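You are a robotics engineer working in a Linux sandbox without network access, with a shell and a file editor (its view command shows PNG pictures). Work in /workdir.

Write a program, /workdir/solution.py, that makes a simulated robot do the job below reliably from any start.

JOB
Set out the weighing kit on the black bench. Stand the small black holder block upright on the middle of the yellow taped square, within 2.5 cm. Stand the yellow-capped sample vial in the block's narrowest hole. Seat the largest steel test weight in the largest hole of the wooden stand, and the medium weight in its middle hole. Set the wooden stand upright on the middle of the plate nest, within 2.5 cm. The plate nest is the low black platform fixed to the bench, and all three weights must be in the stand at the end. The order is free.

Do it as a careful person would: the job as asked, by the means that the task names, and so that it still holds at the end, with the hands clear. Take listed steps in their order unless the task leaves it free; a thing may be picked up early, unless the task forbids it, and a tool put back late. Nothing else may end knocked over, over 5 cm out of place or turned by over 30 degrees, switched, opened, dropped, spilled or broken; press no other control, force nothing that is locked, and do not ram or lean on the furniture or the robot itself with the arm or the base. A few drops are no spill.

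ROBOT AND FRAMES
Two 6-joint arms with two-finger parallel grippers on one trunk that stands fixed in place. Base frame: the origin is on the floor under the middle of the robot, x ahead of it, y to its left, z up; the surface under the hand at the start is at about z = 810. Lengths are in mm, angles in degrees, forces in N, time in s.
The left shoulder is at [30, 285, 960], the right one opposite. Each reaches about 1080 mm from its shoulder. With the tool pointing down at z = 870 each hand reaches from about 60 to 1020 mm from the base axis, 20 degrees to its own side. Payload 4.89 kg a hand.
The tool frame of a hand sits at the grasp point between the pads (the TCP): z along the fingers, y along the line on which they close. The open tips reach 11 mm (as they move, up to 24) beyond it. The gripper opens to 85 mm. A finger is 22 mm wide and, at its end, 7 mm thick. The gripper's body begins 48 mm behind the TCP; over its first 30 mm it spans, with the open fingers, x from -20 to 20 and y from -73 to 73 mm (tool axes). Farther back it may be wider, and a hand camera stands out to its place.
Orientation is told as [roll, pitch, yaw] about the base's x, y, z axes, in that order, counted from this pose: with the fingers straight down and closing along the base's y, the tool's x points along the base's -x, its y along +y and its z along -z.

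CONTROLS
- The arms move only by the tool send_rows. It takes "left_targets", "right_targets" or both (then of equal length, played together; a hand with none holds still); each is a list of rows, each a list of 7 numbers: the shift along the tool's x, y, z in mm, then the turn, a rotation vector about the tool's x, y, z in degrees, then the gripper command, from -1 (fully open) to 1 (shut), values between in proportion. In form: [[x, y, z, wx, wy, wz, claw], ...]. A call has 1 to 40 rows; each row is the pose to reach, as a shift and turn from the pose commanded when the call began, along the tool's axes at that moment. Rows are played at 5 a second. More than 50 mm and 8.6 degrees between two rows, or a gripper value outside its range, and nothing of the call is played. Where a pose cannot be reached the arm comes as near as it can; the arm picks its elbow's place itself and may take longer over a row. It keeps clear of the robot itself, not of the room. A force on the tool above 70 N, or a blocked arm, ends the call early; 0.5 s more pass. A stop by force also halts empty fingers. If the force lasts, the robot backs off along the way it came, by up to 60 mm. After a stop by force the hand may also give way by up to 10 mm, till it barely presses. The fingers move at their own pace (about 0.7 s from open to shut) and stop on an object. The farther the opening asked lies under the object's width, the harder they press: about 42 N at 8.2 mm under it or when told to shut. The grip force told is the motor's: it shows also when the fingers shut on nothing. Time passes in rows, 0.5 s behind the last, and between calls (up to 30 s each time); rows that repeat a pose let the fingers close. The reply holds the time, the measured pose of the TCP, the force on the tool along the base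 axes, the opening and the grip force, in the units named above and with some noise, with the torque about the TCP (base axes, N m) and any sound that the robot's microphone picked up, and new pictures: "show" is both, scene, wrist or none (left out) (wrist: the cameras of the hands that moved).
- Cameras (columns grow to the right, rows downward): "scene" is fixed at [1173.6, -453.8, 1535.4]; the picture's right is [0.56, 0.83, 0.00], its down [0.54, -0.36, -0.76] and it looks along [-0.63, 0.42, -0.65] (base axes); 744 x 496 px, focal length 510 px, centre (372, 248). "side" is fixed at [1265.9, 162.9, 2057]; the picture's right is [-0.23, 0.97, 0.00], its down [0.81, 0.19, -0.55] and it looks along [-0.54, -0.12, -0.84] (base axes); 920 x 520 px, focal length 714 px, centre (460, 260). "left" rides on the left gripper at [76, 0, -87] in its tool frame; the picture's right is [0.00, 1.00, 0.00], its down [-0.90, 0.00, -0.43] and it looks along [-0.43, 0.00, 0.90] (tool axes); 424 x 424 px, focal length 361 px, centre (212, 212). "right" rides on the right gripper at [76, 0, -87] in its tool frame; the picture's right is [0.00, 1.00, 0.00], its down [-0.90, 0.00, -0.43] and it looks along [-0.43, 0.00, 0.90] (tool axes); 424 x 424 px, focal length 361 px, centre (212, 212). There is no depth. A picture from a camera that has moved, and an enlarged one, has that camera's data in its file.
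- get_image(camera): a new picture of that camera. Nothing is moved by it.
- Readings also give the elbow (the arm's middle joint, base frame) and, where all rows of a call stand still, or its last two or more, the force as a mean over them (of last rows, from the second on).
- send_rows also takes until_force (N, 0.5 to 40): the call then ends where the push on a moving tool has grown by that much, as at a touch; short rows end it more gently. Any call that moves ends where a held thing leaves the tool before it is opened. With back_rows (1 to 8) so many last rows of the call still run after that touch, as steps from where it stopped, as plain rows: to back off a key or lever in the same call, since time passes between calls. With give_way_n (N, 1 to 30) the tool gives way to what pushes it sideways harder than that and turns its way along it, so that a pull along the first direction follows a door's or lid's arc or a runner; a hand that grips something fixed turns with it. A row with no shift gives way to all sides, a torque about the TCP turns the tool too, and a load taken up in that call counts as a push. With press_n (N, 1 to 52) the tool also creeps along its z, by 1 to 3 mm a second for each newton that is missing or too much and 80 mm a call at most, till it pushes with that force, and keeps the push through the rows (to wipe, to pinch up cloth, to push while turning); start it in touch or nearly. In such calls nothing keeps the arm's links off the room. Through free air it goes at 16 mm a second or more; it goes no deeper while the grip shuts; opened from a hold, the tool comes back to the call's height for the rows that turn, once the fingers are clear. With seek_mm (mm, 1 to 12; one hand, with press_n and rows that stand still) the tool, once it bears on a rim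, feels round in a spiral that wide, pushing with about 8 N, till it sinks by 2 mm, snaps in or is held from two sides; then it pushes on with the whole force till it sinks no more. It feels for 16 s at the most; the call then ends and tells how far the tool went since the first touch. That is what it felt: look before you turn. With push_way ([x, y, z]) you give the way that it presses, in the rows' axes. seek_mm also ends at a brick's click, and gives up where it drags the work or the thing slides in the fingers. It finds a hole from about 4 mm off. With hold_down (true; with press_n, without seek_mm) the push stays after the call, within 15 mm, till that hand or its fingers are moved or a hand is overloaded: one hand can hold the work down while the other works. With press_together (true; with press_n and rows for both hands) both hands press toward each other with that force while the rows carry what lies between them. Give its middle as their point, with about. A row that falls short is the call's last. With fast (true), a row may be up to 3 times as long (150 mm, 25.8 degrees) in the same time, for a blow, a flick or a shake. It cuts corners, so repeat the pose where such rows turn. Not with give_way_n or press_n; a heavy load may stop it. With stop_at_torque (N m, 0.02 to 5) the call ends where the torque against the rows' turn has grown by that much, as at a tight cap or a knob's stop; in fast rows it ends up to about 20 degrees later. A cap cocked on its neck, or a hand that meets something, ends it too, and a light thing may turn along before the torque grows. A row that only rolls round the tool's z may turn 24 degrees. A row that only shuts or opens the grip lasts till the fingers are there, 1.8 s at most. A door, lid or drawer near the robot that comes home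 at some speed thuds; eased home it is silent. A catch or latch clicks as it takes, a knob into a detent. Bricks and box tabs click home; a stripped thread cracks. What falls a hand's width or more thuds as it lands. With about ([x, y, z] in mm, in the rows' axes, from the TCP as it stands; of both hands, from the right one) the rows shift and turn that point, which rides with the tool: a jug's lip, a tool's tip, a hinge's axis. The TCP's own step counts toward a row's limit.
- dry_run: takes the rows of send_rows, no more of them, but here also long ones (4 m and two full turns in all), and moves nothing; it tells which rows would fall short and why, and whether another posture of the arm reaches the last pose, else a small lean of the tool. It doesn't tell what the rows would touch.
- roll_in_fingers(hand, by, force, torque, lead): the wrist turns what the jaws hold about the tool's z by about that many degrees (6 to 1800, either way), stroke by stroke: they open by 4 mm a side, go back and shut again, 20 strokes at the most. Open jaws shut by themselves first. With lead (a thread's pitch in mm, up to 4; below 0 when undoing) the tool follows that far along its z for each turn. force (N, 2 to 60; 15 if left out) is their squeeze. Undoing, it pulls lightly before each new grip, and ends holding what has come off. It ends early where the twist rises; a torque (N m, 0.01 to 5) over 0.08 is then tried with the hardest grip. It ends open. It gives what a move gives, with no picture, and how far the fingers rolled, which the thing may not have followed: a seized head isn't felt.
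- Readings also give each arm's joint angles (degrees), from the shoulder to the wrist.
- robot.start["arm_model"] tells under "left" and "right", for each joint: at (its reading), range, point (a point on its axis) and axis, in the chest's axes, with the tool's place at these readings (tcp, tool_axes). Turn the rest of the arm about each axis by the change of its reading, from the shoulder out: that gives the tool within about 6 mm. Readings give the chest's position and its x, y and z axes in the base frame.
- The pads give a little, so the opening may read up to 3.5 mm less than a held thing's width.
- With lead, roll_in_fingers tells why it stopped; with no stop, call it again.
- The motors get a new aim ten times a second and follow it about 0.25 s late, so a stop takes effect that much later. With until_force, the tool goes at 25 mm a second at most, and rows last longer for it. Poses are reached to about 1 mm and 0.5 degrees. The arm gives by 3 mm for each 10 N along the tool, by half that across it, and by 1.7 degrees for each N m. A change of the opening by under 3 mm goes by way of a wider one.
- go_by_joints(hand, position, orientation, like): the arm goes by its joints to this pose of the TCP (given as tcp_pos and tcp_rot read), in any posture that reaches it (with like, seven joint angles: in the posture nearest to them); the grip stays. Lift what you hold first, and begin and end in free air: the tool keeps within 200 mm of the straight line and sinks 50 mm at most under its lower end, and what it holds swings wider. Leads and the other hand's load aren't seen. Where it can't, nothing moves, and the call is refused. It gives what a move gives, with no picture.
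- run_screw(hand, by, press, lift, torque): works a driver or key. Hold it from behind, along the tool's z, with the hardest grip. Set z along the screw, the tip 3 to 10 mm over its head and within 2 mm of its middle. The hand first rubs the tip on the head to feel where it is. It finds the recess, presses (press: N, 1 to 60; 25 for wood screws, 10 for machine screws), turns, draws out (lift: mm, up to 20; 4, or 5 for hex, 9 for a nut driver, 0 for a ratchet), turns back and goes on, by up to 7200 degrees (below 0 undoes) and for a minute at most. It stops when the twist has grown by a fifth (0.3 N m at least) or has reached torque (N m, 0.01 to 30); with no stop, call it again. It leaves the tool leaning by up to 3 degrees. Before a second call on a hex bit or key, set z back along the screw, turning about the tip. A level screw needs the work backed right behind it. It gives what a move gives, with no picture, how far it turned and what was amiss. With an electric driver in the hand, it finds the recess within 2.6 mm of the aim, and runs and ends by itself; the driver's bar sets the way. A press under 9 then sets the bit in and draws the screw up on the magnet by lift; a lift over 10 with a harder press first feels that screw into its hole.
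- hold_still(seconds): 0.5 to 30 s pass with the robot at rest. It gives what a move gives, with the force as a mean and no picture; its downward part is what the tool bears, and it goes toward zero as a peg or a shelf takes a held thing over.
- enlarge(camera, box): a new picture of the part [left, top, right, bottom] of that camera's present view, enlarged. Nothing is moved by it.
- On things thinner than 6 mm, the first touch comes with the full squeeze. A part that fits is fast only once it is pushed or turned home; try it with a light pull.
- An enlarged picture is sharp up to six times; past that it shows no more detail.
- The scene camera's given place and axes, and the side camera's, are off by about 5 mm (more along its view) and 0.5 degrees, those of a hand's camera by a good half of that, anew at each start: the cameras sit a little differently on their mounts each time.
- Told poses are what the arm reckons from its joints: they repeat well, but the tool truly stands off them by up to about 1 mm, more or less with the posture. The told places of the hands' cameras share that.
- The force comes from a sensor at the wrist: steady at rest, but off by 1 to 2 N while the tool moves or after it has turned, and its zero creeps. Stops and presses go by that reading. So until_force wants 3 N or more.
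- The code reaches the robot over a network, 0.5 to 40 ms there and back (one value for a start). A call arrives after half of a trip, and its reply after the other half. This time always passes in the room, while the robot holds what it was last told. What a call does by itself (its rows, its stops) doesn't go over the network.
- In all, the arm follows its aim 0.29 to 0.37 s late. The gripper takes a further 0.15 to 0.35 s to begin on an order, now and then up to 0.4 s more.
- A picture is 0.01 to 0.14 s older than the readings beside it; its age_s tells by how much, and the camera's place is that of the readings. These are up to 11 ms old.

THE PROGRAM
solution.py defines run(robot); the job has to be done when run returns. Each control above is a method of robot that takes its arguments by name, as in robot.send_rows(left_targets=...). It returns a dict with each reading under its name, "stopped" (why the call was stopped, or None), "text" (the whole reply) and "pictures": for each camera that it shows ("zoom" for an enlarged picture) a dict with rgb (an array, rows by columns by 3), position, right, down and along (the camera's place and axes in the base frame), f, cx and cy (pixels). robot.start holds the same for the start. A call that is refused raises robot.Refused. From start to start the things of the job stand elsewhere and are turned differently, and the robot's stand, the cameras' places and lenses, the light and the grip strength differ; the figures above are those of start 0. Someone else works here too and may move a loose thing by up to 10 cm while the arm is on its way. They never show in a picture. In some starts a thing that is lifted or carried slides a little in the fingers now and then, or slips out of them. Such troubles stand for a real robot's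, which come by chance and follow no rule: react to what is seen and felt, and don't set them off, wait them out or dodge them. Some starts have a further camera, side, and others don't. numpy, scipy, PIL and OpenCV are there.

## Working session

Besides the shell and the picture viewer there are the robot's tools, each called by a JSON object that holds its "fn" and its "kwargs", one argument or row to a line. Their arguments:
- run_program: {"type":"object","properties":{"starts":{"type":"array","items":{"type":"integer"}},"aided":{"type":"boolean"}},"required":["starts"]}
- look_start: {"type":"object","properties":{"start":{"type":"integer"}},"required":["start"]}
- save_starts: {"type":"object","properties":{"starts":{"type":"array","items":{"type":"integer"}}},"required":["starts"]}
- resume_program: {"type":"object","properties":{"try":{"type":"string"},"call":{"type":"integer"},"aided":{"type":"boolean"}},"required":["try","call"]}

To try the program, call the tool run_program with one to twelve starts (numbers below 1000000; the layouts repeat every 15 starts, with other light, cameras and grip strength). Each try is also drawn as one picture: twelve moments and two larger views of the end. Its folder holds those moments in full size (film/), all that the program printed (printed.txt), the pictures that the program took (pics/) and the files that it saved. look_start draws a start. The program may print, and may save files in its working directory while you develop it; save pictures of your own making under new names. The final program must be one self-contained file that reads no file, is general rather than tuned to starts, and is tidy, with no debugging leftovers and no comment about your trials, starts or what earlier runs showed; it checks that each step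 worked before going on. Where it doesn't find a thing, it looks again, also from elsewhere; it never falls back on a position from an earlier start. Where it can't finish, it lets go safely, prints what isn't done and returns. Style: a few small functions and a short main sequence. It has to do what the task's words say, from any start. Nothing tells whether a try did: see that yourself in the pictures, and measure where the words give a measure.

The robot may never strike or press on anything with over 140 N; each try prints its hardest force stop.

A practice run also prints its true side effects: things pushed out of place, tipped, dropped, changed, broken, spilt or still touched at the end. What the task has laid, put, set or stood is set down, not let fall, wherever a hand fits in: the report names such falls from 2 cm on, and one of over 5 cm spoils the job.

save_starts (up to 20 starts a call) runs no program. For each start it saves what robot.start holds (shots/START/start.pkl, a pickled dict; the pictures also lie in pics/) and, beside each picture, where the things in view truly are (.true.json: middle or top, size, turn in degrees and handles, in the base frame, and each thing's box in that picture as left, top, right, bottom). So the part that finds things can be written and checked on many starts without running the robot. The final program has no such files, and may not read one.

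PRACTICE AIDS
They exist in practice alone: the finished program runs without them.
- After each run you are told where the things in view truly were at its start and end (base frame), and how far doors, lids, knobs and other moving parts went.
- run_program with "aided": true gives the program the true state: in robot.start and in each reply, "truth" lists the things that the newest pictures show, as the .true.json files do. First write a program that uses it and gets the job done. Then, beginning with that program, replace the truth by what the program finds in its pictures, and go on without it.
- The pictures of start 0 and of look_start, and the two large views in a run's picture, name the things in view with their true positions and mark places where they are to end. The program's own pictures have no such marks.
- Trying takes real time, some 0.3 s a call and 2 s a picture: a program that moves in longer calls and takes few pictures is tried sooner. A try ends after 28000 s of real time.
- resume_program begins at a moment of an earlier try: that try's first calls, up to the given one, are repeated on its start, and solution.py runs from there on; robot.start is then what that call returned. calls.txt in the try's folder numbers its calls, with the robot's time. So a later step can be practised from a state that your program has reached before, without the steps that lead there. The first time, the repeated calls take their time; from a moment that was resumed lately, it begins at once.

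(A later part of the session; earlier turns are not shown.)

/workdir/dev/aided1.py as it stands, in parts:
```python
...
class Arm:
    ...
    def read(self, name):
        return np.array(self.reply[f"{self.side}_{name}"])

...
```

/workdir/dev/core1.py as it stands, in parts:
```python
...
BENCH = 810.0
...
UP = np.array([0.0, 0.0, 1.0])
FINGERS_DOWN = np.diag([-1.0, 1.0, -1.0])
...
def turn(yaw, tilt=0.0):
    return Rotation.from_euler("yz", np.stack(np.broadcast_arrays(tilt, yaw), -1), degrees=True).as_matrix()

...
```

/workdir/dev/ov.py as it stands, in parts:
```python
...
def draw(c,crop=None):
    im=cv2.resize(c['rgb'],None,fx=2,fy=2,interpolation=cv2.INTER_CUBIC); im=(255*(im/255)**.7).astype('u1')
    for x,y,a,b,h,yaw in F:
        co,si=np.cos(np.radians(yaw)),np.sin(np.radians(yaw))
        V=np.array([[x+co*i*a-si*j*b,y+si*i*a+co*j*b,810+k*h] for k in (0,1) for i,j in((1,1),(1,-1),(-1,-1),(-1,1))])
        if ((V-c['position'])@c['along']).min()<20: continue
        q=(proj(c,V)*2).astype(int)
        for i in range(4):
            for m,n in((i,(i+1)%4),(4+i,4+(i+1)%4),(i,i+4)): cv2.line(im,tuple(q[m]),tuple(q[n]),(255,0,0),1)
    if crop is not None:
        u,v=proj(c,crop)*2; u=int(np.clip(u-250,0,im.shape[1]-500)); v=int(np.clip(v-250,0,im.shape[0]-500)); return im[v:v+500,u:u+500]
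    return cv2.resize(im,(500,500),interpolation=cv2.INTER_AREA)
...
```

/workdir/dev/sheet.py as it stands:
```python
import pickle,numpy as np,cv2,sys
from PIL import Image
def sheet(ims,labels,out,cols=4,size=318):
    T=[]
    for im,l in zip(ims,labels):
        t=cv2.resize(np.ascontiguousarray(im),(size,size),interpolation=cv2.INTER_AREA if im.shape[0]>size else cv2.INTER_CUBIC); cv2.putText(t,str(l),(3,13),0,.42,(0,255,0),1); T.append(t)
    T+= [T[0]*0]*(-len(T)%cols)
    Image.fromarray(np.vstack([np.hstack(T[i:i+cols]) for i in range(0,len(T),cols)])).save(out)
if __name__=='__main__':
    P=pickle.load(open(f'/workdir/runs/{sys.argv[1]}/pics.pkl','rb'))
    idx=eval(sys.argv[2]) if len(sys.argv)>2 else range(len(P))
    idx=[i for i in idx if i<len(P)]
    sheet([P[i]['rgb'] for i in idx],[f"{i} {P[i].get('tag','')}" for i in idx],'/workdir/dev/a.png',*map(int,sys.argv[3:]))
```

```bash
cd /workdir/dev; cat > vis1.py <<'E'
import numpy as np, cv2
from dataclasses import dataclass
from scipy import ndimage
from scipy.optimize import least_squares
from scipy.spatial.transform import Rotation
from core1 import turn, tool_axes, BENCH, UP, FINGERS_DOWN
np.set_printoptions(precision=2,suppress=True,linewidth=170)

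def ring(x, y, z, radius, shade=0, arc=180, count=24):
    a = np.radians(arc * ((2 * np.arange(count) + 1) / count - 1))
    return np.stack(np.broadcast_arrays(x + radius * np.cos(a), y + radius * np.sin(a), z, -np.sin(a), np.cos(a), 0, shade), -1)

def stroke(a, b, shade=0, count=8):
    way = np.subtract(b, a)
    return np.array([[*(a + way * (k + 1) / (count + 1)), *way / np.linalg.norm(way), shade] for k in range(count)])

def frame(x, y, z, shade=0, count=8):
    c = [(x, y, z), (-x, y, z), (-x, -y, z), (x, -y, z)]
    return np.vstack([stroke(c[i - 1], c[i], shade, count) for i in range(4)])

def barrel(radius, low, high, count):
    return np.vstack([ring(0, 0, low, radius, 0, 80, count)] + [stroke((0, y, low), (0, y, high), 0, count) for y in (-radius, radius)])

@dataclass(eq=False)
class Thing:
    name: str
    size: tuple
    edges: np.ndarray
    period: int = 360
    @property
    def round(self): return self.size[0]==self.size[1] and self.size[2]>0

def weight(name, d, h, knob=.415, sh=.77):
    return Thing(name, (d, d, h), np.vstack([ring(0, 0, h - 0.8, knob * d), ring(0, 0, sh * h, d / 2 - .2, 0, 100, 12), barrel(d / 2, 0.5, sh * h, 6)]))

TH = dict(
 square=Thing('square', (106, 106, 0), np.vstack([frame(53, 53, 0, 1), frame(45, 45, 0, -1)]), 90),
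 nest=Thing('nest', (129, 87, 29), np.vstack([ring(13.5, 13.5, 29, 5.4, 1), ring(-13.5, -13.5, 29, 5.4, 1), frame(62.5, 41.5, 29, 0, 5)]), 180),
 stand=Thing('stand', (104, 42, 16), np.vstack([frame(52, 21, 16, 1, 12), ring(-32.3, 0, 16, 12, -1), ring(3, 0, 16, 10, -1), ring(34.3, 0, 16, 7.5, -1, count=12)])),
 block=Thing('block', (46, 51, 53), np.vstack([ring(8, -7.1, 52, 10.5, -1), ring(-12.5, 13.9, 52, 8, -1), ring(-12.8, -13.7, 52, 4.2, -1, count=12), ring(14.2, 15.3, 52, 4.2, -1, count=12), frame(23, 25.5, 53, 0, 3)])),
 vial=Thing('vial', (15, 15, 46), np.vstack([ring(0, 0, 45.7, 6.7, 1), ring(0,0,46,3.2,0,count=8), barrel(7.3, 1, 31, 4), barrel(6.7, 39, 45, 2)])),
 big=weight('big', 22, 39), med=weight('med', 18, 30), small=weight('small', 13, 23))

def sample(image, pixels):
    flat = (pixels.reshape(1, -1, 2) - 0.5).astype(np.float32)
    return cv2.remap(image, flat, None, cv2.INTER_LINEAR).reshape(pixels.shape[:-1] + image.shape[2:])

def slopes(grey):
    return np.dstack([ndimage.gaussian_filter(grey, 0.9, order) for order in ((0, 1), (1, 0))])

class View:
    def __init__(self, picture, error=np.zeros(6), opening=None):
        self.rgb = picture["rgb"].astype(np.float32)
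        self.focal, self.centre = picture["f"], np.array([picture["cx"], picture["cy"]])
        self.told = np.array(picture["position"]), np.array([picture[k] for k in ("right", "down", "along")])
        self.correct(error)
        self.grey = self.rgb @ np.float32([0.4, 0.5, 0.1])
        row, column = np.indices(self.grey.shape)
        self.clear = np.ones_like(self.grey)
        if opening is not None:
            self.clear[(row > 262) & (abs(column - 212) > 118) if opening > 80 else row > 228 + (abs(column-212)-70).clip(0,60)] = 0
        self.slope = slopes(self.grey)
        self.grain = 3 * np.median(np.linalg.norm(self.slope, axis=2))

    def correct(self, error):
        position, axes = self.told
        self.position, self.axes = position + error[:3] @ axes, Rotation.from_rotvec(error[3:], degrees=True).as_matrix() @ axes

    def project(self, points):
        local = (points - self.position) @ self.axes.T
        return self.centre + self.focal * local[..., :2] / local[..., 2:].clip(1)

    def outline(self, thing, pose):
        axes = turn(*pose[3:])
        if thing.round:
            x, y, _ = (self.position - pose[:3]) @ axes
            axes = axes @ turn(np.degrees(np.arctan2(y, x)))
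        points = pose[:3] + thing.edges[:, :3] @ axes.T
        pixels = self.project(points)
        along = self.project(points + thing.edges[:, 3:6] @ axes.T) - pixels
        return pixels, along[:, ::-1] * [1, -1] / (np.linalg.norm(along, axis=1, keepdims=True) + 1e-9)

    def match(self, thing, pose):
        pixels, normals = self.outline(thing, pose)
        slope, seen, shade = sample(self.slope, pixels), sample(self.clear, pixels), thing.edges[:, 6]
        across, total = (slope * normals).sum(1), (slope**2).sum(1)
        agree = np.where(shade * across < 0, -0 * total, 2 * across**2 - total) / (total + self.grain**2)
        return (agree * seen).sum() / max(seen.sum(), 0.7 * len(seen))

    def snap(self, thing, pose, reach):
        pixels, normals = self.outline(thing, pose)
        offsets = np.linspace(-reach, reach, 21)
        across = (sample(self.slope, pixels[:, None] + offsets[:, None] * normals[:, None]) * normals[:, None]).sum(2)
        shade = thing.edges[:, 6:]
        strength = np.where(shade, (shade * across).clip(0), abs(across))
        best = offsets[(strength * (1 - 0.5 * (offsets / reach) ** 2)).argmax(1)]
        near = [(sample(self.slope, pixels + (best + d)[:, None] * normals) * normals).sum(1) for d in (-1, 0, 1)]
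        best = best + ((near[2] - near[0]) / (4 * near[1] - 2 * near[0] - 2 * near[2] + 1e-9)).clip(-.7, .7)
        peak = strength.max(1)
        trust = sample(self.clear, pixels) * peak / np.hypot(peak, 2 * self.grain)
        return pixels + best[:, None] * normals, normals * trust[:, None]

    def refine(self, thing, pose, reaches=(3, 2, 1.5)):
        free = [0, 1] if thing.round and not pose[4] else [0, 1, 3]
        for reach in reaches:
            targets, normals = self.snap(thing, pose, reach)
            gaps = np.array([((targets - self.outline(thing, p)[0]) * normals).sum(1) for p in [pose, *(pose + .1 * np.eye(5)[free])]])
            pose = pose + solve((gaps[0] - gaps[1:]).T / .1, gaps[0], np.full(len(free), 5.)) @ np.eye(5)[free]
        return pose

    def search(self, thing, around, radius, lying=False, count=6):
        scale = np.linalg.norm(self.position - around) / self.focal
        scale = max(scale, thing.size[0] / 45)
        lift, tilt = (thing.size[0] / 2, 90) if lying else (0, 0)
        level = lift if lying else thing.size[2]
        ticks = np.arange(-radius - thing.size[0], radius + thing.size[0], scale)
        grid = around + np.stack(np.broadcast_arrays(ticks, ticks[:, None], level), -1)
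        pixels = (self.project(grid) - 0.5).astype(np.float32)
        slope = slopes(cv2.remap(self.grey, pixels, None, cv2.INTER_LINEAR, borderMode=cv2.BORDER_REPLICATE)) @ [1, 1j]
        field = cv2.remap(self.clear, pixels, None, cv2.INTER_NEAREST) * slope**2 / (abs(slope) ** 2 + 4*self.grain**2)
        field = np.dstack([field.real, field.imag]).astype(np.float32)
        yaws = [0] if thing.round and not lying else np.arange(0, thing.period, 6)
        half, scores = int(np.linalg.norm(thing.size) / scale), []
        for yaw in yaws:
            axes = turn(yaw, tilt) @ turn(180 * lying)
            points, along = thing.edges[:, :3] @ axes.T, (thing.edges[:, 3:6] @ axes.T) @ [1, 1j, 0]
            flat = lying | (abs(points[:, 2] - level) < 1.5)
            kernel = np.zeros((2 * half + 1,) * 2, np.complex64)
            np.add.at(kernel, tuple(np.round(points[flat, 1::-1] / scale).astype(int).T + half), along[flat] ** 2)
            scores.append(sum(cv2.filter2D(field[..., i], -1, k, borderType=cv2.BORDER_CONSTANT) for i, k in enumerate((kernel.real, kernel.imag))))
        scores = np.array(scores)
        peaks = np.argwhere((scores == ndimage.maximum_filter(scores, 5)) & (scores > 0.4 * scores.max()))
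        peaks = peaks[np.argsort(-scores[tuple(peaks.T)])[:count]]
        poses = [self.refine(thing, np.r_[grid[i, j, :2], around[2] + lift, yaws[k], tilt]) for k, i, j in peaks]
        return sorted(((self.match(thing, p), p) for p in poses), key=lambda found: -found[0])

def solve(rates, gaps, spread):
    step, trust = 0, np.ones(len(gaps))
    for _ in range(6):
        step = np.linalg.solve(rates.T * trust @ rates + np.diag(0.25 / spread**2), rates.T * trust @ gaps)
        trust = 1 / (1 + ((gaps - rates @ step) / 0.5) ** 2)
    return step

def calibrate(views, poses, thing):
    snaps = [view.snap(thing, pose, 4) for view, pose in zip(views, poses)]
    def gaps(x):
        out = [x[:6] / [8, 8, 8, 0.8, 0.8, 0.8]]
        for view, (targets, normals) in zip(views, snaps):
            view.correct(x[:6])
            out.append(((targets - view.outline(thing, poses[0] + [x[6], x[7], 0, x[8], 0])[0]) * normals).sum(1))
        return np.concatenate(out)
    r = least_squares(gaps, np.zeros(9), loss="soft_l1", f_scale=0.3)
    r = least_squares(gaps, r.x, loss="cauchy", f_scale=0.3)
    return r
E
cat > cal.py <<'E'
from vis1 import *
import pickle,glob,time
CAL={}
for f in sorted(glob.glob('../runs/00[45]_*/pics.pkl')):
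    P=pickle.load(open(f,'rb'))
    for arm in ('left','right'):
        C=[p for p in P if p['tag']=='calib' and p['arm']==arm]
        if len(C)<2: print(f,arm,'few'); continue
        sq=np.array(C[0]['T']['square']['top']); V=[View(p,opening=85) for p in C]; t=time.time()
        F=[v.search(TH['square'],sq,100)[0] for v in V]
        poses=[p-[0,0,0,90*round(p[3]/90),0] for s,p in F]
        r=calibrate(V,poses,TH['square']); CAL[f,arm]=r.x[:6]
        g=r.fun[6:].reshape(len(C),2,-1)
        print(f[8:-9],arm[0],np.array([s for s,p in F]),r.x[:6],poses[0][:2]+r.x[6:8]-sq[:2],'res',np.median(abs(r.fun)).round(2),np.median(g,axis=(0,2)),'%.1f'%V[0].grain)
pickle.dump(CAL,open('cal.pkl','wb'))
E
python3 cal.py
```

```text
../runs/004_start2/pics.pkl left few
004_start2 r [-0.    0.03  0.03] [  2.94   0.39   6.93 -14.76   3.75   0.02] [-71.08  28.55] res 0.52 [0. 0.] 3.6
../runs/004_start3/pics.pkl left few
004_start3 r [-0.05 -0.02 -0.03] [-2.5   7.26 -1.46 -5.23  0.04  6.56] [-45.62  53.29] res 0.85 [0. 0.] 4.3
../runs/004_start9/pics.pkl left few
004_start9 r [ 0.01 -0.04  0.01] [-19.62  -7.45 -13.82  -7.56   0.91   0.02] [-73.62  33.26] res 0.25 [0. 0.] 4.0
005_start0 l [ 0.05 -0.03 -0.01] [-170.99  -41.65  127.51   10.86  -49.48    0.  ] [ 16.01 -32.4 ] res 0.66 [0. 0.] 3.2
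005_start0 r [-0.02 -0.02 -0.01] [  0.6  -39.95 -25.3   -3.09   2.26   0.03] [-59.55  -0.84] res 0.35 [0. 0.] 3.8
005_start1 l [ 0.03  0.01 -0.06] [ 117.67 -162.09  -17.32    0.01   29.89  100.93] [-117.1    -6.83] res 0.48 [ 0.   -0.01] 3.3
005_start1 r [-0.02 -0.    0.07] [ 47.16   0.48 -11.82   0.04   5.66   0.  ] [46.36 79.6 ] res 0.31 [0. 0.] 4.3
005_start10 l [ 0.04 -0.03 -0.  ] [   1.67 -206.82   74.98   41.38   -0.12   20.32] [-51.07  51.38] res 0.82 [0. 0.] 3.1
005_start10 r [ 0.   -0.02 -0.  ] [ 130.19 -128.38   29.24    0.01   41.56   40.92] [-22.34  -8.65] res 1.14 [-0.05  0.  ] 2.9
005_start11 l [ 0.03 -0.07 -0.03] [   0.39 -127.35  139.31   38.75   -3.96  -24.27] [-2.61 13.75] res 0.99 [0.28 0.  ] 2.9
005_start11 r [0.01 0.03 0.08] [-19.91 -33.94 -13.15  -1.53  -0.04  -0.04] [-13.71  30.83] res 0.56 [0.01 0.  ] 4.5
005_start12 l [-0.02 -0.03 -0.01] [ 13.4  -20.73  -8.96  -0.2   -0.05  21.16] [-50.96  71.18] res 0.27 [0. 0.] 3.3
005_start12 r [ 0.01  0.04 -0.03] [  1.09 -46.05   0.33   2.3  -10.15  37.61] [-102.49   41.03] res 0.75 [ 0. -0.] 2.7
005_start14 l [ 0.08 -0.01 -0.  ] [ 96.44 -32.71 -13.11  -0.01  -0.09  -0.04] [24.12 79.24] res 0.3 [0. 0.] 4.6
005_start14 r [ 0.07 -0.07 -0.  ] [203.93 -72.99 116.18  -0.01  59.18   0.03] [-49.61 -20.5 ] res 1.31 [0. 0.] 3.2
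005_start4 l [ 0.07 -0.05  0.01] [ -32.51 -124.1   138.42   36.76  -10.2   -14.61] [-5.1   4.76] res 1.07 [0.09 0.  ] 2.7
005_start4 r [-0.02 -0.03 -0.02] [206.87  35.34 171.79 -56.65  53.02  48.58] [-64.33   0.8 ] res 1.25 [-0.05 -0.11] 4.0
005_start5 l [0.03 0.08 0.07] [-66.34 -12.31  -0.77   0.03 -11.62  -0.02] [26.71 52.85] res 0.58 [-0.   -0.11] 3.1
005_start5 r [-0.04 -0.03  0.01] [  0.83  50.9   13.28 -13.81   0.05   0.05] [-37.94  60.59] res 0.67 [ 0.   -0.01] 4.7
005_start6 l [-0.    0.08 -0.02] [ 31.21 -51.92   8.89  -0.02  -0.01   9.24] [-50.68  97.61] res 1.56 [0. 0.] 4.0
005_start6 r [ 0.04  0.   -0.02] [  -5.44 -115.53  -25.33   17.36    0.03    7.22] [-84.82  57.09] res 0.15 [0. 0.] 3.8
005_start7 l [ 0.01 -0.02 -0.02] [69.06 -8.71  5.03  2.6  -0.09 -0.04] [  7.82 109.76] res 0.41 [-0.  0.] 4.5
005_start7 r [-0.04  0.01  0.  ] [  1.13 -45.94 -51.64 -11.04   6.39   0.02] [-114.39    3.8 ] res 0.24 [-0.02  0.  ] 2.8
005_start8 l [-0.04  0.01 -0.03] [ 49.37 -29.43 -29.88  -7.81  -0.01  21.54] [-96.13 107.57] res 1.04 [ 0.   -0.08] 3.3
005_start8 r [ 0.11  0.04 -0.02] [-41.89 -25.35  -2.36   0.05  -9.43   0.04] [-1.13 86.66] res 0.75 [ 0.   -0.02] 3.6
005_start9 l [ 0.02 -0.04  0.03] [ -0.03 -52.75 -40.2    0.04  -5.81  28.69] [-94.7   85.79] res 0.91 [-0.01 -0.  ] 3.7
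005_start9 r [ 0.03 -0.03  0.02] [-0.61 -1.44  1.38 -0.   -0.02  0.01] [23.9  72.94] res 0.55 [0. 0.] 4.0
```

```bash
cd /workdir/dev; cat > t.py <<'E'
from vis1 import *
import pickle
P=pickle.load(open('../runs/005_start0/pics.pkl','rb'))
p=[p for p in P if p['tag']=='calib'][0]; v=View(p,opening=85); sq=np.array(p['T']['square']['top'])
print(sq,v.position,v.axes,v.project(sq),p['tcp'],p['rot'])
pose=np.r_[sq,0,0]; print(v.match(TH['square'],pose)); q=v.refine(TH['square'],pose,(8,4,2)); print(q,v.match(TH['square'],q))
print(v.outline(TH['square'],pose)[0][:3],v.outline(TH['square'],pose)[1][:3]); print(sample(v.slope,v.outline(TH['square'],q)[0])[:3], sample(v.clear,v.outline(TH['square'],q)[0])[:3])
E
python3 t.py
```

```text
[492. -60. 810.] [ 420.1  -84.6 1045.6] [[-0.34  0.94 -0.  ]
 [ 0.85  0.31  0.43]
 [ 0.41  0.14 -0.9 ]] [211.29 162.35] [492.3 -59.6 959.3] [-0.2 -0.2 19.8]
0.5835652055639579
[492.19 -57.02 810.    -0.07   0.  ] 0.9575917714972401
[[132.94 210.04]
 [148.68 215.  ]
 [164.21 219.89]] [[ 0.3  -0.95]
 [ 0.3  -0.95]
 [ 0.3  -0.95]]
[[  7.45 -27.69]
 [ 10.58 -31.94]
 [ 10.22 -36.74]] [1. 1. 1.]
```

```bash
cd /workdir/dev; sed -i 's/+ half), along\[flat\] \*\* 2)/+ half), -along[flat] ** 2)/' vis1.py; python3 cal.py
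```

```text
../runs/004_start2/pics.pkl left few
004_start2 r [0.97 0.96 0.98] [-1.67  0.38  2.93 -0.02  0.1   0.03] [-0.76 -0.72] res 0.24 [-0.2   0.26] 3.6
../runs/004_start3/pics.pkl left few
004_start3 r [0.92 0.83 0.97] [ 0.07 -0.25  4.4   0.13  0.03  0.  ] [ 0.45 -0.24] res 0.32 [-0.22  0.47] 4.3
../runs/004_start9/pics.pkl left few
004_start9 r [0.94 0.95 0.97] [-4.17  1.04 -2.    0.46 -0.15 -0.07] [-0.29 -1.22] res 0.33 [-0.17  0.54] 4.0
005_start0 l [0.96 0.9  0.98] [ 0.18 -0.67 -3.59 -0.03 -0.08 -0.05] [0.59 0.7 ] res 0.3 [-0.21  0.39] 3.2
005_start0 r [0.96 0.95 0.98] [-2.02  1.29 -2.59 -0.18 -0.05  0.  ] [0.52 0.94] res 0.31 [-0.16  0.55] 3.8
005_start1 l [0.81 0.63 0.97] [-3.64 -2.61  4.38  0.36 -0.05 -0.45] [-0.26  0.52] res 0.2 [-0.17  0.2 ] 3.3
005_start1 r [0.95 0.91 0.98] [ 1.3  -1.87  3.47 -0.22  0.    0.02] [-0.53  0.7 ] res 0.28 [-0.17  0.53] 4.3
005_start10 l [0.99 0.98 0.98] [-0.4   0.69  3.54 -0.24 -0.15 -0.02] [ 0.76 -0.61] res 0.39 [-0.13  0.93] 3.1
005_start10 r [0.98 0.93 0.99] [ 1.78  0.75 -2.85 -0.31 -0.29 -0.02] [-0.54  0.02] res 0.3 [-0.15  0.54] 2.9
005_start11 l [0.99 0.99 0.99] [ 2.94 -1.53  1.39  0.02 -0.07 -0.03] [-0.77 -0.28] res 0.29 [-0.18  0.46] 2.9
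005_start11 r [0.97 0.93 0.98] [ 1.05 -1.2   3.36  0.46 -0.05  0.  ] [-0.33  0.98] res 0.2 [-0.16  0.23] 4.5
005_start12 l [0.82 0.66 0.96] [ 0.77  0.95  6.4  -0.26 -0.15 -0.01] [-0.83 -0.53] res 0.3 [-0.15  0.71] 3.3
005_start12 r [0.99 0.99 0.99] [-1.14  1.2   0.46 -0.1  -0.35 -0.05] [ 1.84 -0.59] res 0.34 [-0.17  0.85] 2.7
005_start14 l [0.98 0.99 0.96] [-3.61  1.17  1.04  0.36 -0.69 -0.1 ] [ 0.05 -0.69] res 0.36 [-0.18  0.66] 4.6
005_start14 r [0.53 0.51 0.75] [ 0.27  2.83  7.8  -0.21 -0.07  0.  ] [-0.2   0.51] res 0.23 [-0.24  0.17] 3.2
005_start4 l [0.99 0.99 0.99] [-1.58 -0.69  1.75  0.07 -0.13 -0.07] [-0.06  0.27] res 0.24 [-0.17  0.35] 2.7
005_start4 r [0.99 0.98 0.98] [ 0.28 -2.08  2.28  0.04  0.24  0.06] [-0.22 -0.78] res 0.39 [-0.15  0.81] 4.0
005_start5 l [0.83 0.59 0.96] [-0.39  2.15  6.56  0.32 -0.49 -0.1 ] [-0.24  0.18] res 0.3 [-0.23  0.34] 3.1
005_start5 r [0.99 0.99 0.98] [-0.05 -2.39 -0.57  0.47 -0.05 -0.05] [-0.89 -0.91] res 0.41 [-0.19  0.6 ] 4.7
005_start6 l [0.93 0.97 0.95] [ 0.19  0.03 -1.1   0.04  0.28  0.07] [-0.27  0.4 ] res 0.25 [-0.22  0.33] 4.0
005_start6 r [0.98 0.97 0.97] [-3.48  1.11  1.07 -0.15 -0.21 -0.04] [ 0.56 -0.28] res 0.38 [-0.15  0.71] 3.8
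005_start7 l [0.98 0.98 0.98] [-2.6   2.02  2.77 -0.39  0.06  0.05] [-0.23  0.12] res 0.31 [-0.14  0.67] 4.5
005_start7 r [0.99 0.98 0.99] [-2.99 -3.25  2.8  -0.11 -0.33 -0.07] [ 1.09 -1.  ] res 0.32 [-0.11  0.73] 2.8
005_start8 l [0.97 0.88 0.98] [-1.56  3.22 -2.73 -0.19  0.02  0.  ] [0.17 0.08] res 0.35 [-0.17  0.5 ] 3.3
005_start8 r [0.99 0.98 0.99] [-1.15  0.76  1.63  0.05  0.15  0.02] [-0.15  0.51] res 0.2 [-0.17  0.22] 3.6
005_start9 l [0.99 0.99 0.98] [-2.47  1.58  1.38 -0.23 -0.22 -0.02] [-0.27  0.08] res 0.34 [-0.16  0.81] 3.7
005_start9 r [0.95 0.97 0.97] [-4.58  2.99 -1.75  0.06 -0.25 -0.09] [-0.16 -1.14] res 0.32 [-0.17  0.58] 4.0
```

```bash
cd /workdir/dev; cat > t.py <<'E'
from vis1 import *
from sheet import sheet
import pickle,glob
CAL=pickle.load(open('cal.pkl','rb'))
I=[];L=[]
for f in sorted(glob.glob('../runs/005_*/pics.pkl')):
    P=pickle.load(open(f,'rb'))
    for k in ('square','big','med','vial','block','stand'):
        c=[p for p in P if p['tag']==('hover '+k if k!='square' else 'calib')]
        p=c[-1] if k!='square' else c[1]; v=View(p,CAL[f,p['arm']],85); t=p['T'][k]
        pose=np.r_[t.get('centre',t.get('top'))[:2],810,t['yaw'],0.]
        if k=='square': pose=v.refine(TH[k],pose)
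        px=v.outline(TH[k],pose)[0]; c=(px.min(0)+px.max(0))/2; h=np.ptp(px,axis=0).max()*.7; s=80/h
        im=cv2.warpAffine(p['rgb'],np.array([[s,0,80-s*(c[0]-.5)],[0,s,80-s*(c[1]-.5)]]),(160,160),flags=cv2.INTER_CUBIC)
        I.append(im);L.append(f[17:-9] if k=='square' else '')
sheet(I,L,'a.png',12,125)
E
python3 t.py
```

```text
(no output)
```

View /workdir/dev/a.png

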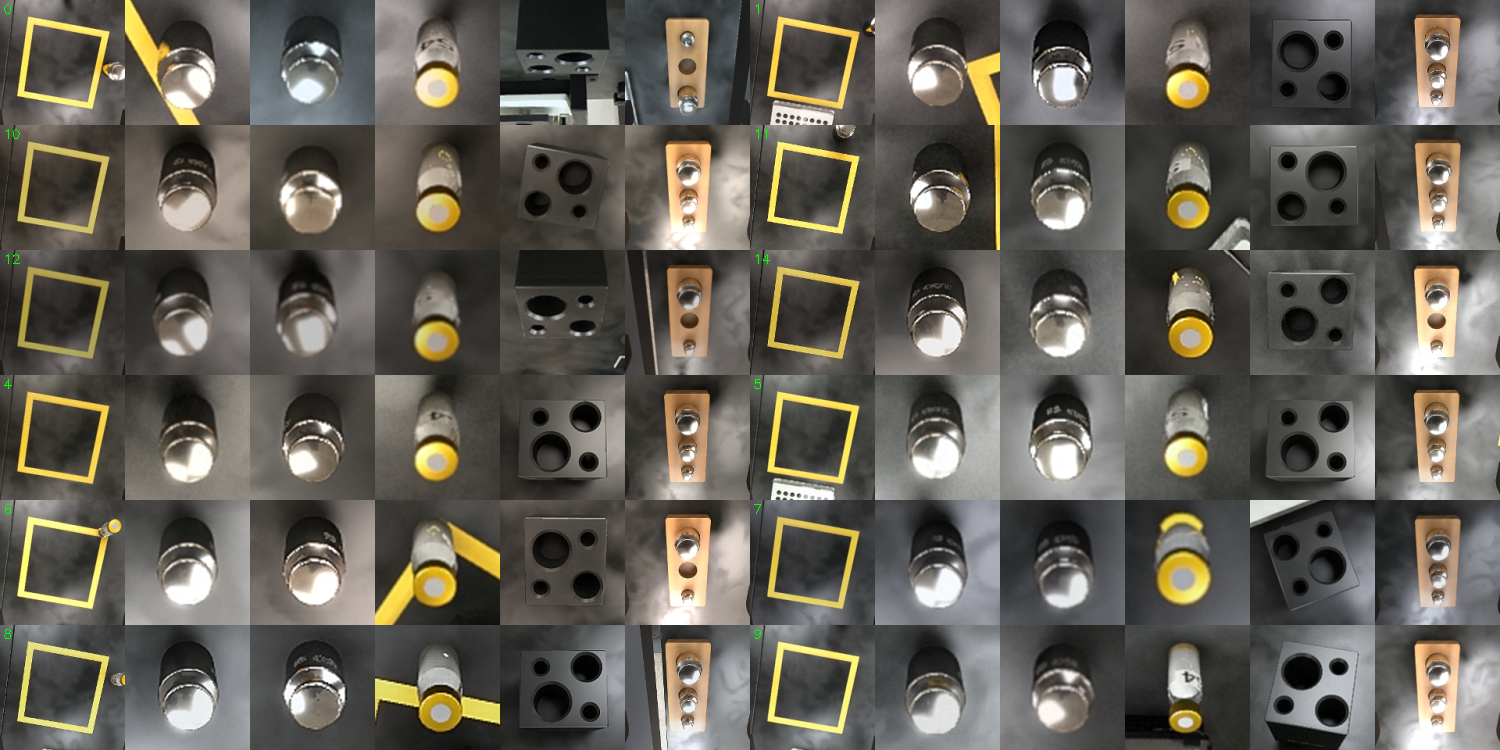

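```bash
cd /workdir/dev; python3 - <<'E'
s=open('vis1.py').read()
s=s.replace("np.cos(a), 0, shade), -1)","np.cos(a), 0, shade, 0), -1)").replace("np.linalg.norm(way), shade]","np.linalg.norm(way), shade, 0]")
s=s.replace("def barrel(","def warm(edges):\n    return edges + np.eye(8)[7]\n\ndef barrel(")
s=s.replace("np.vstack([frame(53, 53, 0, 1), frame(45, 45, 0, -1)])","warm(np.vstack([frame(53, 53, 0, 1), frame(45, 45, 0, -1)]))")
s=s.replace("frame(52, 21, 16, 1, 12)","warm(frame(52, 21, 16, 1, 12))").replace("ring(0, 0, 45.7, 6.7, 1), ring(0,0,46,3.2,0,count=8)","warm(ring(0, 0, 45.7, 6.7, 1)), warm(ring(0,0,46,3.2,-1,count=12))")
s=s.replace("        self.grey = self.rgb @ np.float32([0.4, 0.5, 0.1])\n","""        cast = np.median((self.rgb + 1) / (self.rgb.mean(2, keepdims=True) + 1), (0, 1))
        self.layers = self.rgb / cast @ np.float32([[0.4, 0.7], [0.5, 0.3], [0.1, -1]])
        self.grey = self.layers[..., 0]
""")
s=s.replace("self.slope = slopes(self.grey)","self.slope = np.dstack([slopes(self.layers[..., k]) for k in (0, 1)])").replace("np.linalg.norm(self.slope, axis=2)","np.linalg.norm(self.slope[..., :2], axis=2)")
s=s.replace("    def match(","""    def slope_at(self, thing, pixels):
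        both = sample(self.slope, pixels)
        return np.where(thing.edges[:, 7:], both[..., 2:], both[..., :2])

    def match(""")
s=s.replace("slope, seen, shade = sample(self.slope, pixels)","slope, seen, shade = self.slope_at(thing, pixels)")
s=s.replace("(sample(self.slope, pixels[:, None] + offsets[:, None] * normals[:, None]) * normals[:, None]).sum(2)","(self.slope_at(thing, pixels + offsets[:, None, None] * normals) * normals).sum(2).T").replace("shade = thing.edges[:, 6:]","shade = thing.edges[:, 6:7]")
s=s.replace("[(sample(self.slope, pixels + (best","[(self.slope_at(thing, pixels + (best")
s=s.replace("cv2.remap(self.grey, pixels","cv2.remap(self.layers[..., int(thing.edges[0, 7])], pixels")
s=s.replace("* normals).sum(1))\n        return np.concatenate(out)","* normals).sum(1) + x[9] * thing.edges[:, 6] * np.linalg.norm(normals, axis=1))\n        return np.concatenate(out)").replace("np.zeros(9)","np.zeros(10)")
open('vis1.py','w').write(s)
E
sed -i "s/'res',np/'bloom',r.x[9:],'res',np/" cal.py; python3 cal.py | tail -n +7 | cut -c1-130 | head -14; python3 -c "
import pickle,numpy as np
C=np.array(list(pickle.load(open('cal.pkl','rb')).values())); print(C.mean(0).round(2),C.std(0).round(2))"
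cat > ev.py <<'E'
from vis1 import *
import pickle,glob,time,sys,collections
CAL=pickle.load(open('cal.pkl','rb'))
R=collections.defaultdict(list)
for f in sorted(glob.glob('../runs/005_*/pics.pkl')):
    P=pickle.load(open(f,'rb'))
    for i,p in enumerate(P):
        if p['tag'] not in('survey',) and not p['tag'].startswith('hover'): continue
        v=View(p,CAL[f,p['arm']],85); d=np.array([0,-40/361,1])@v.axes; ctr=v.position+d*(810-v.position[2])/d[2]
        for k in (sys.argv[1:] or ['big','med','vial','block','stand','nest']):
            if p['tag']=='hover block' and k!='block' or p['tag']=='hover stand' and k in('big','med'): continue
            t=p['T'][k]; pose=np.r_[t.get('centre',t.get('top'))[:2],810,t['yaw'],0.]
            vis=sample(v.clear,v.outline(TH[k],pose)[0]).mean()>.95 and t.get('tilt',0)==0 and t.get('foot_top_z',[810])[0]==810
            F=v.search(TH[k],ctr,np.linalg.norm(ctr-v.position)*.62)
            tp=[(s,q) for s,q in F if np.linalg.norm((q-pose)[:2])<5]; fp=[(s,q) for s,q in F if np.linalg.norm((q-pose)[:2])>=5]
            R[k,p['tag'][:5]].append((f[17:-9],i,vis,tp[0][0] if tp else 0,fp[0][0] if fp else 0,(tp[0][1]-pose)[:3]@turn(p['rot'][2]) if tp else np.zeros(3),fp[0][1] if fp else None))
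for key,L in sorted(R.items()):
    V=[l for l in L if l[2]]; E=np.array([l[5][:2] for l in V if l[3]])
    print(key,len(V),'TP',np.percentile([l[3] for l in V],[0,10,50]) if V else '',[l[:2] for l in sorted(V,key=lambda l:l[3])[:3]],'FP',np.percentile([l[4] for l in L],[50,90,100]),[l[:2] for l in sorted(L,key=lambda l:-l[4])[:3]],'err',E.mean(0) if V else '',E.std(0) if V else '')
pickle.dump(R,open('ev.pkl','wb'))
E
time python3 ev.py
```

```text
005_start0 l [0.98 0.94 0.95] [ 0.12 -0.38 -4.   -0.06 -0.02 -0.63] [0.68 0.67] bloom [0.53] res 0.12 [-0.01 -0.02] 3.2
005_start0 r [0.97 0.97 0.96] [-1.95  1.53 -3.28 -0.21 -0.05  0.03] [0.43 0.94] bloom [0.64] res 0.14 [ 0.01 -0.01] 3.7
005_start1 l [0.96 0.9  0.97] [-3.31 -2.97  4.24  0.44  0.08 -0.86] [-0.26  0.48] bloom [0.23] res 0.07 [-0.01  0.01] 3.3
005_start1 r [0.96 0.97 0.97] [ 1.46 -1.43  3.   -0.3   0.03  0.06] [-0.49  0.69] bloom [0.53] res 0.12 [0.01 0.  ] 4.2
005_start10 l [0.93 0.86 0.76] [-0.25  0.16  2.37 -0.09 -0.11 -0.03] [ 0.71 -0.79] bloom [1.39] res 0.13 [-0.02 -0.02] 3.1
005_start10 r [0.93 0.94 0.92] [ 2.54  0.35 -3.45 -0.22 -0.12  0.01] [-0.59 -0.14] bloom [1.13] res 0.18 [ 0.01 -0.01] 2.8
005_start11 l [0.99 0.99 0.97] [ 3.06 -1.73  0.89  0.07 -0.03 -0.02] [-0.78 -0.36] bloom [0.57] res 0.15 [0.01 0.03] 2.9
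005_start11 r [0.97 0.96 0.96] [ 0.78 -1.46  3.22  0.53 -0.11  0.01] [-0.3   0.97] bloom [0.32] res 0.1 [-0.01 -0.02] 4.4
005_start12 l [0.84 0.74 0.81] [ 1.36 -0.01  5.53 -0.02 -0.    0.03] [-0.9  -0.75] bloom [0.98] res 0.16 [-0.   -0.01] 3.2
005_start12 r [0.97 0.98 0.97] [-0.29  1.61 -0.77 -0.16 -0.18 -0.04] [ 1.74 -0.63] bloom [0.81] res 0.15 [-0.01  0.03] 2.6
005_start14 l [0.93 0.94 0.8 ] [-1.38  1.99  0.33  0.22  0.05 -1.67] [ 0.16 -0.76] bloom [1.01] res 0.11 [-0.02  0.01] 4.5
005_start14 r [0.82 0.59 0.95] [0.9  1.73 7.94 0.   0.08 0.02] [-0.29  0.41] bloom [0.36] res 0.11 [ 0.01 -0.  ] 3.2
005_start4 l [0.99 0.99 0.97] [-1.8  -0.63  1.45  0.08 -0.17 -0.09] [-0.02  0.19] bloom [0.44] res 0.1 [-0.02 -0.  ] 2.6
005_start4 r [0.98 0.98 0.97] [ 0.08 -0.95  1.32 -0.18 -0.01  1.41] [-0.45 -0.86] bloom [0.69] res 0.12 [0.01 0.  ] 3.9
[-0.81  0.26  0.98  0.03 -0.03 -0.17] [1.95 1.76 3.07 0.25 0.14 0.56]
('big', 'hover') 12 TP [0.66 0.66 0.69] [('11', 11), ('9', 11), ('10', 11)] FP [0.36 0.47 0.67] [('11', 15), ('4', 15), ('8', 15)] err [-0.38 -0.18] [0.72 0.68]
('big', 'surve') 16 TP [0.29 0.5  0.55] [('9', 2), ('1', 2), ('12', 1)] FP [0.48 0.6  0.65] [('12', 4), ('9', 4), ('11', 0)] err [-0.04 -0.33] [1.31 1.33]
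('block', 'hover') 14 TP [0.53 0.72 0.77] [('0', 23), ('5', 23), ('1', 23)] FP [0.27 0.43 0.52] [('14', 23), ('0', 27), ('8', 16)] err [-0.15 -0.26] [0.91 0.71]
('block', 'surve') 20 TP [0.8  0.84 0.9 ] [('10', 2), ('4', 4), ('9', 4)] FP [0.43 0.49 0.63] [('0', 3), ('9', 3), ('4', 0)] err [-0.18  0.19] [1.08 1.45]
('med', 'hover') 14 TP [0.   0.52 0.66] [('0', 15), ('8', 15), ('12', 15)] FP [0.49 0.61 0.75] [('9', 27), ('10', 28), ('4', 27)] err [-0.79 -0.42] [1.3  0.89]
('med', 'surve') 12 TP [0. 0. 0.] [('0', 0), ('1', 0), ('10', 0)] FP [0.61 0.79 0.89] [('0', 0), ('12', 1), ('9', 4)] err nan nan
('nest', 'hover') 0 TP  [] FP [0.24 0.35 0.43] [('10', 11), ('11', 15), ('9', 27)] err  
('nest', 'surve') 1 TP [0.81 0.81 0.81] [('4', 3)] FP [0.27 0.5  0.59] [('5', 3), ('6', 3), ('0', 3)] err [4.02 1.05] [0. 0.]
('stand', 'hover') 15 TP [0.   0.   0.69] [('10', 19), ('5', 19), ('9', 19)] FP [0.26 0.39 0.47] [('12', 19), ('0', 19), ('4', 15)] err [ 0.1  -0.04] [0.56 0.89]
('stand', 'surve') 4 TP [0.81 0.81 0.83] [('6', 1), ('5', 1), ('10', 0)] FP [0.32 0.54 0.69] [('9', 1), ('4', 1), ('11', 0)] err [1.05 0.17] [1.38 1.49]
('vial', 'hover') 14 TP [0.41 0.56 0.81] [('5', 11), ('10', 11), ('0', 27)] FP [0.19 0.29 0.64] [('0', 15), ('1', 15), ('11', 15)] err [-0.54 -0.33] [1.36 0.8 ]
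('vial', 'surve') 16 TP [0.   0.36 0.69] [('4', 2), ('14', 2), ('11', 0)] FP [0.16 0.55 0.8 ] [('0', 0), ('11', 0), ('7', 0)] err [-0.14 -0.17] [0.87 1.38]/workdir/dev/ev.py:19: RuntimeWarning: Mean of empty slice.
  print(key,len(V),'TP',np.percentile([l[3] for l in V],[0,10,50]) if V else '',[l[:2] for l in sorted(V,key=lambda l:l[3])[:3]],'FP',np.percentile([l[4] for l in L],[50,90,100]),[l[:2] for l in sorted(L,key=lambda l:-l[4])[:3]],'err',E.mean(0) if V else '',E.std(0) if V else '')
numpy/_core/_methods.py:144: RuntimeWarning: invalid value encountered in scalar divide
  ret = ret.dtype.type(ret / rcount)
numpy/_core/_methods.py:222: RuntimeWarning: Degrees of freedom <= 0 for slice
  ret = _var(a, axis=axis, dtype=dtype, out=out, ddof=ddof,
numpy/_core/_methods.py:180: RuntimeWarning: invalid value encountered in divide
  arrmean = um.true_divide(arrmean, div, out=arrmean,
numpy/_core/_methods.py:214: RuntimeWarning: invalid value encountered in scalar divide
  ret = ret.dtype.type(ret / rcount)

real	6m54.790s
user	6m43.619s
sys	0m11.516s
```

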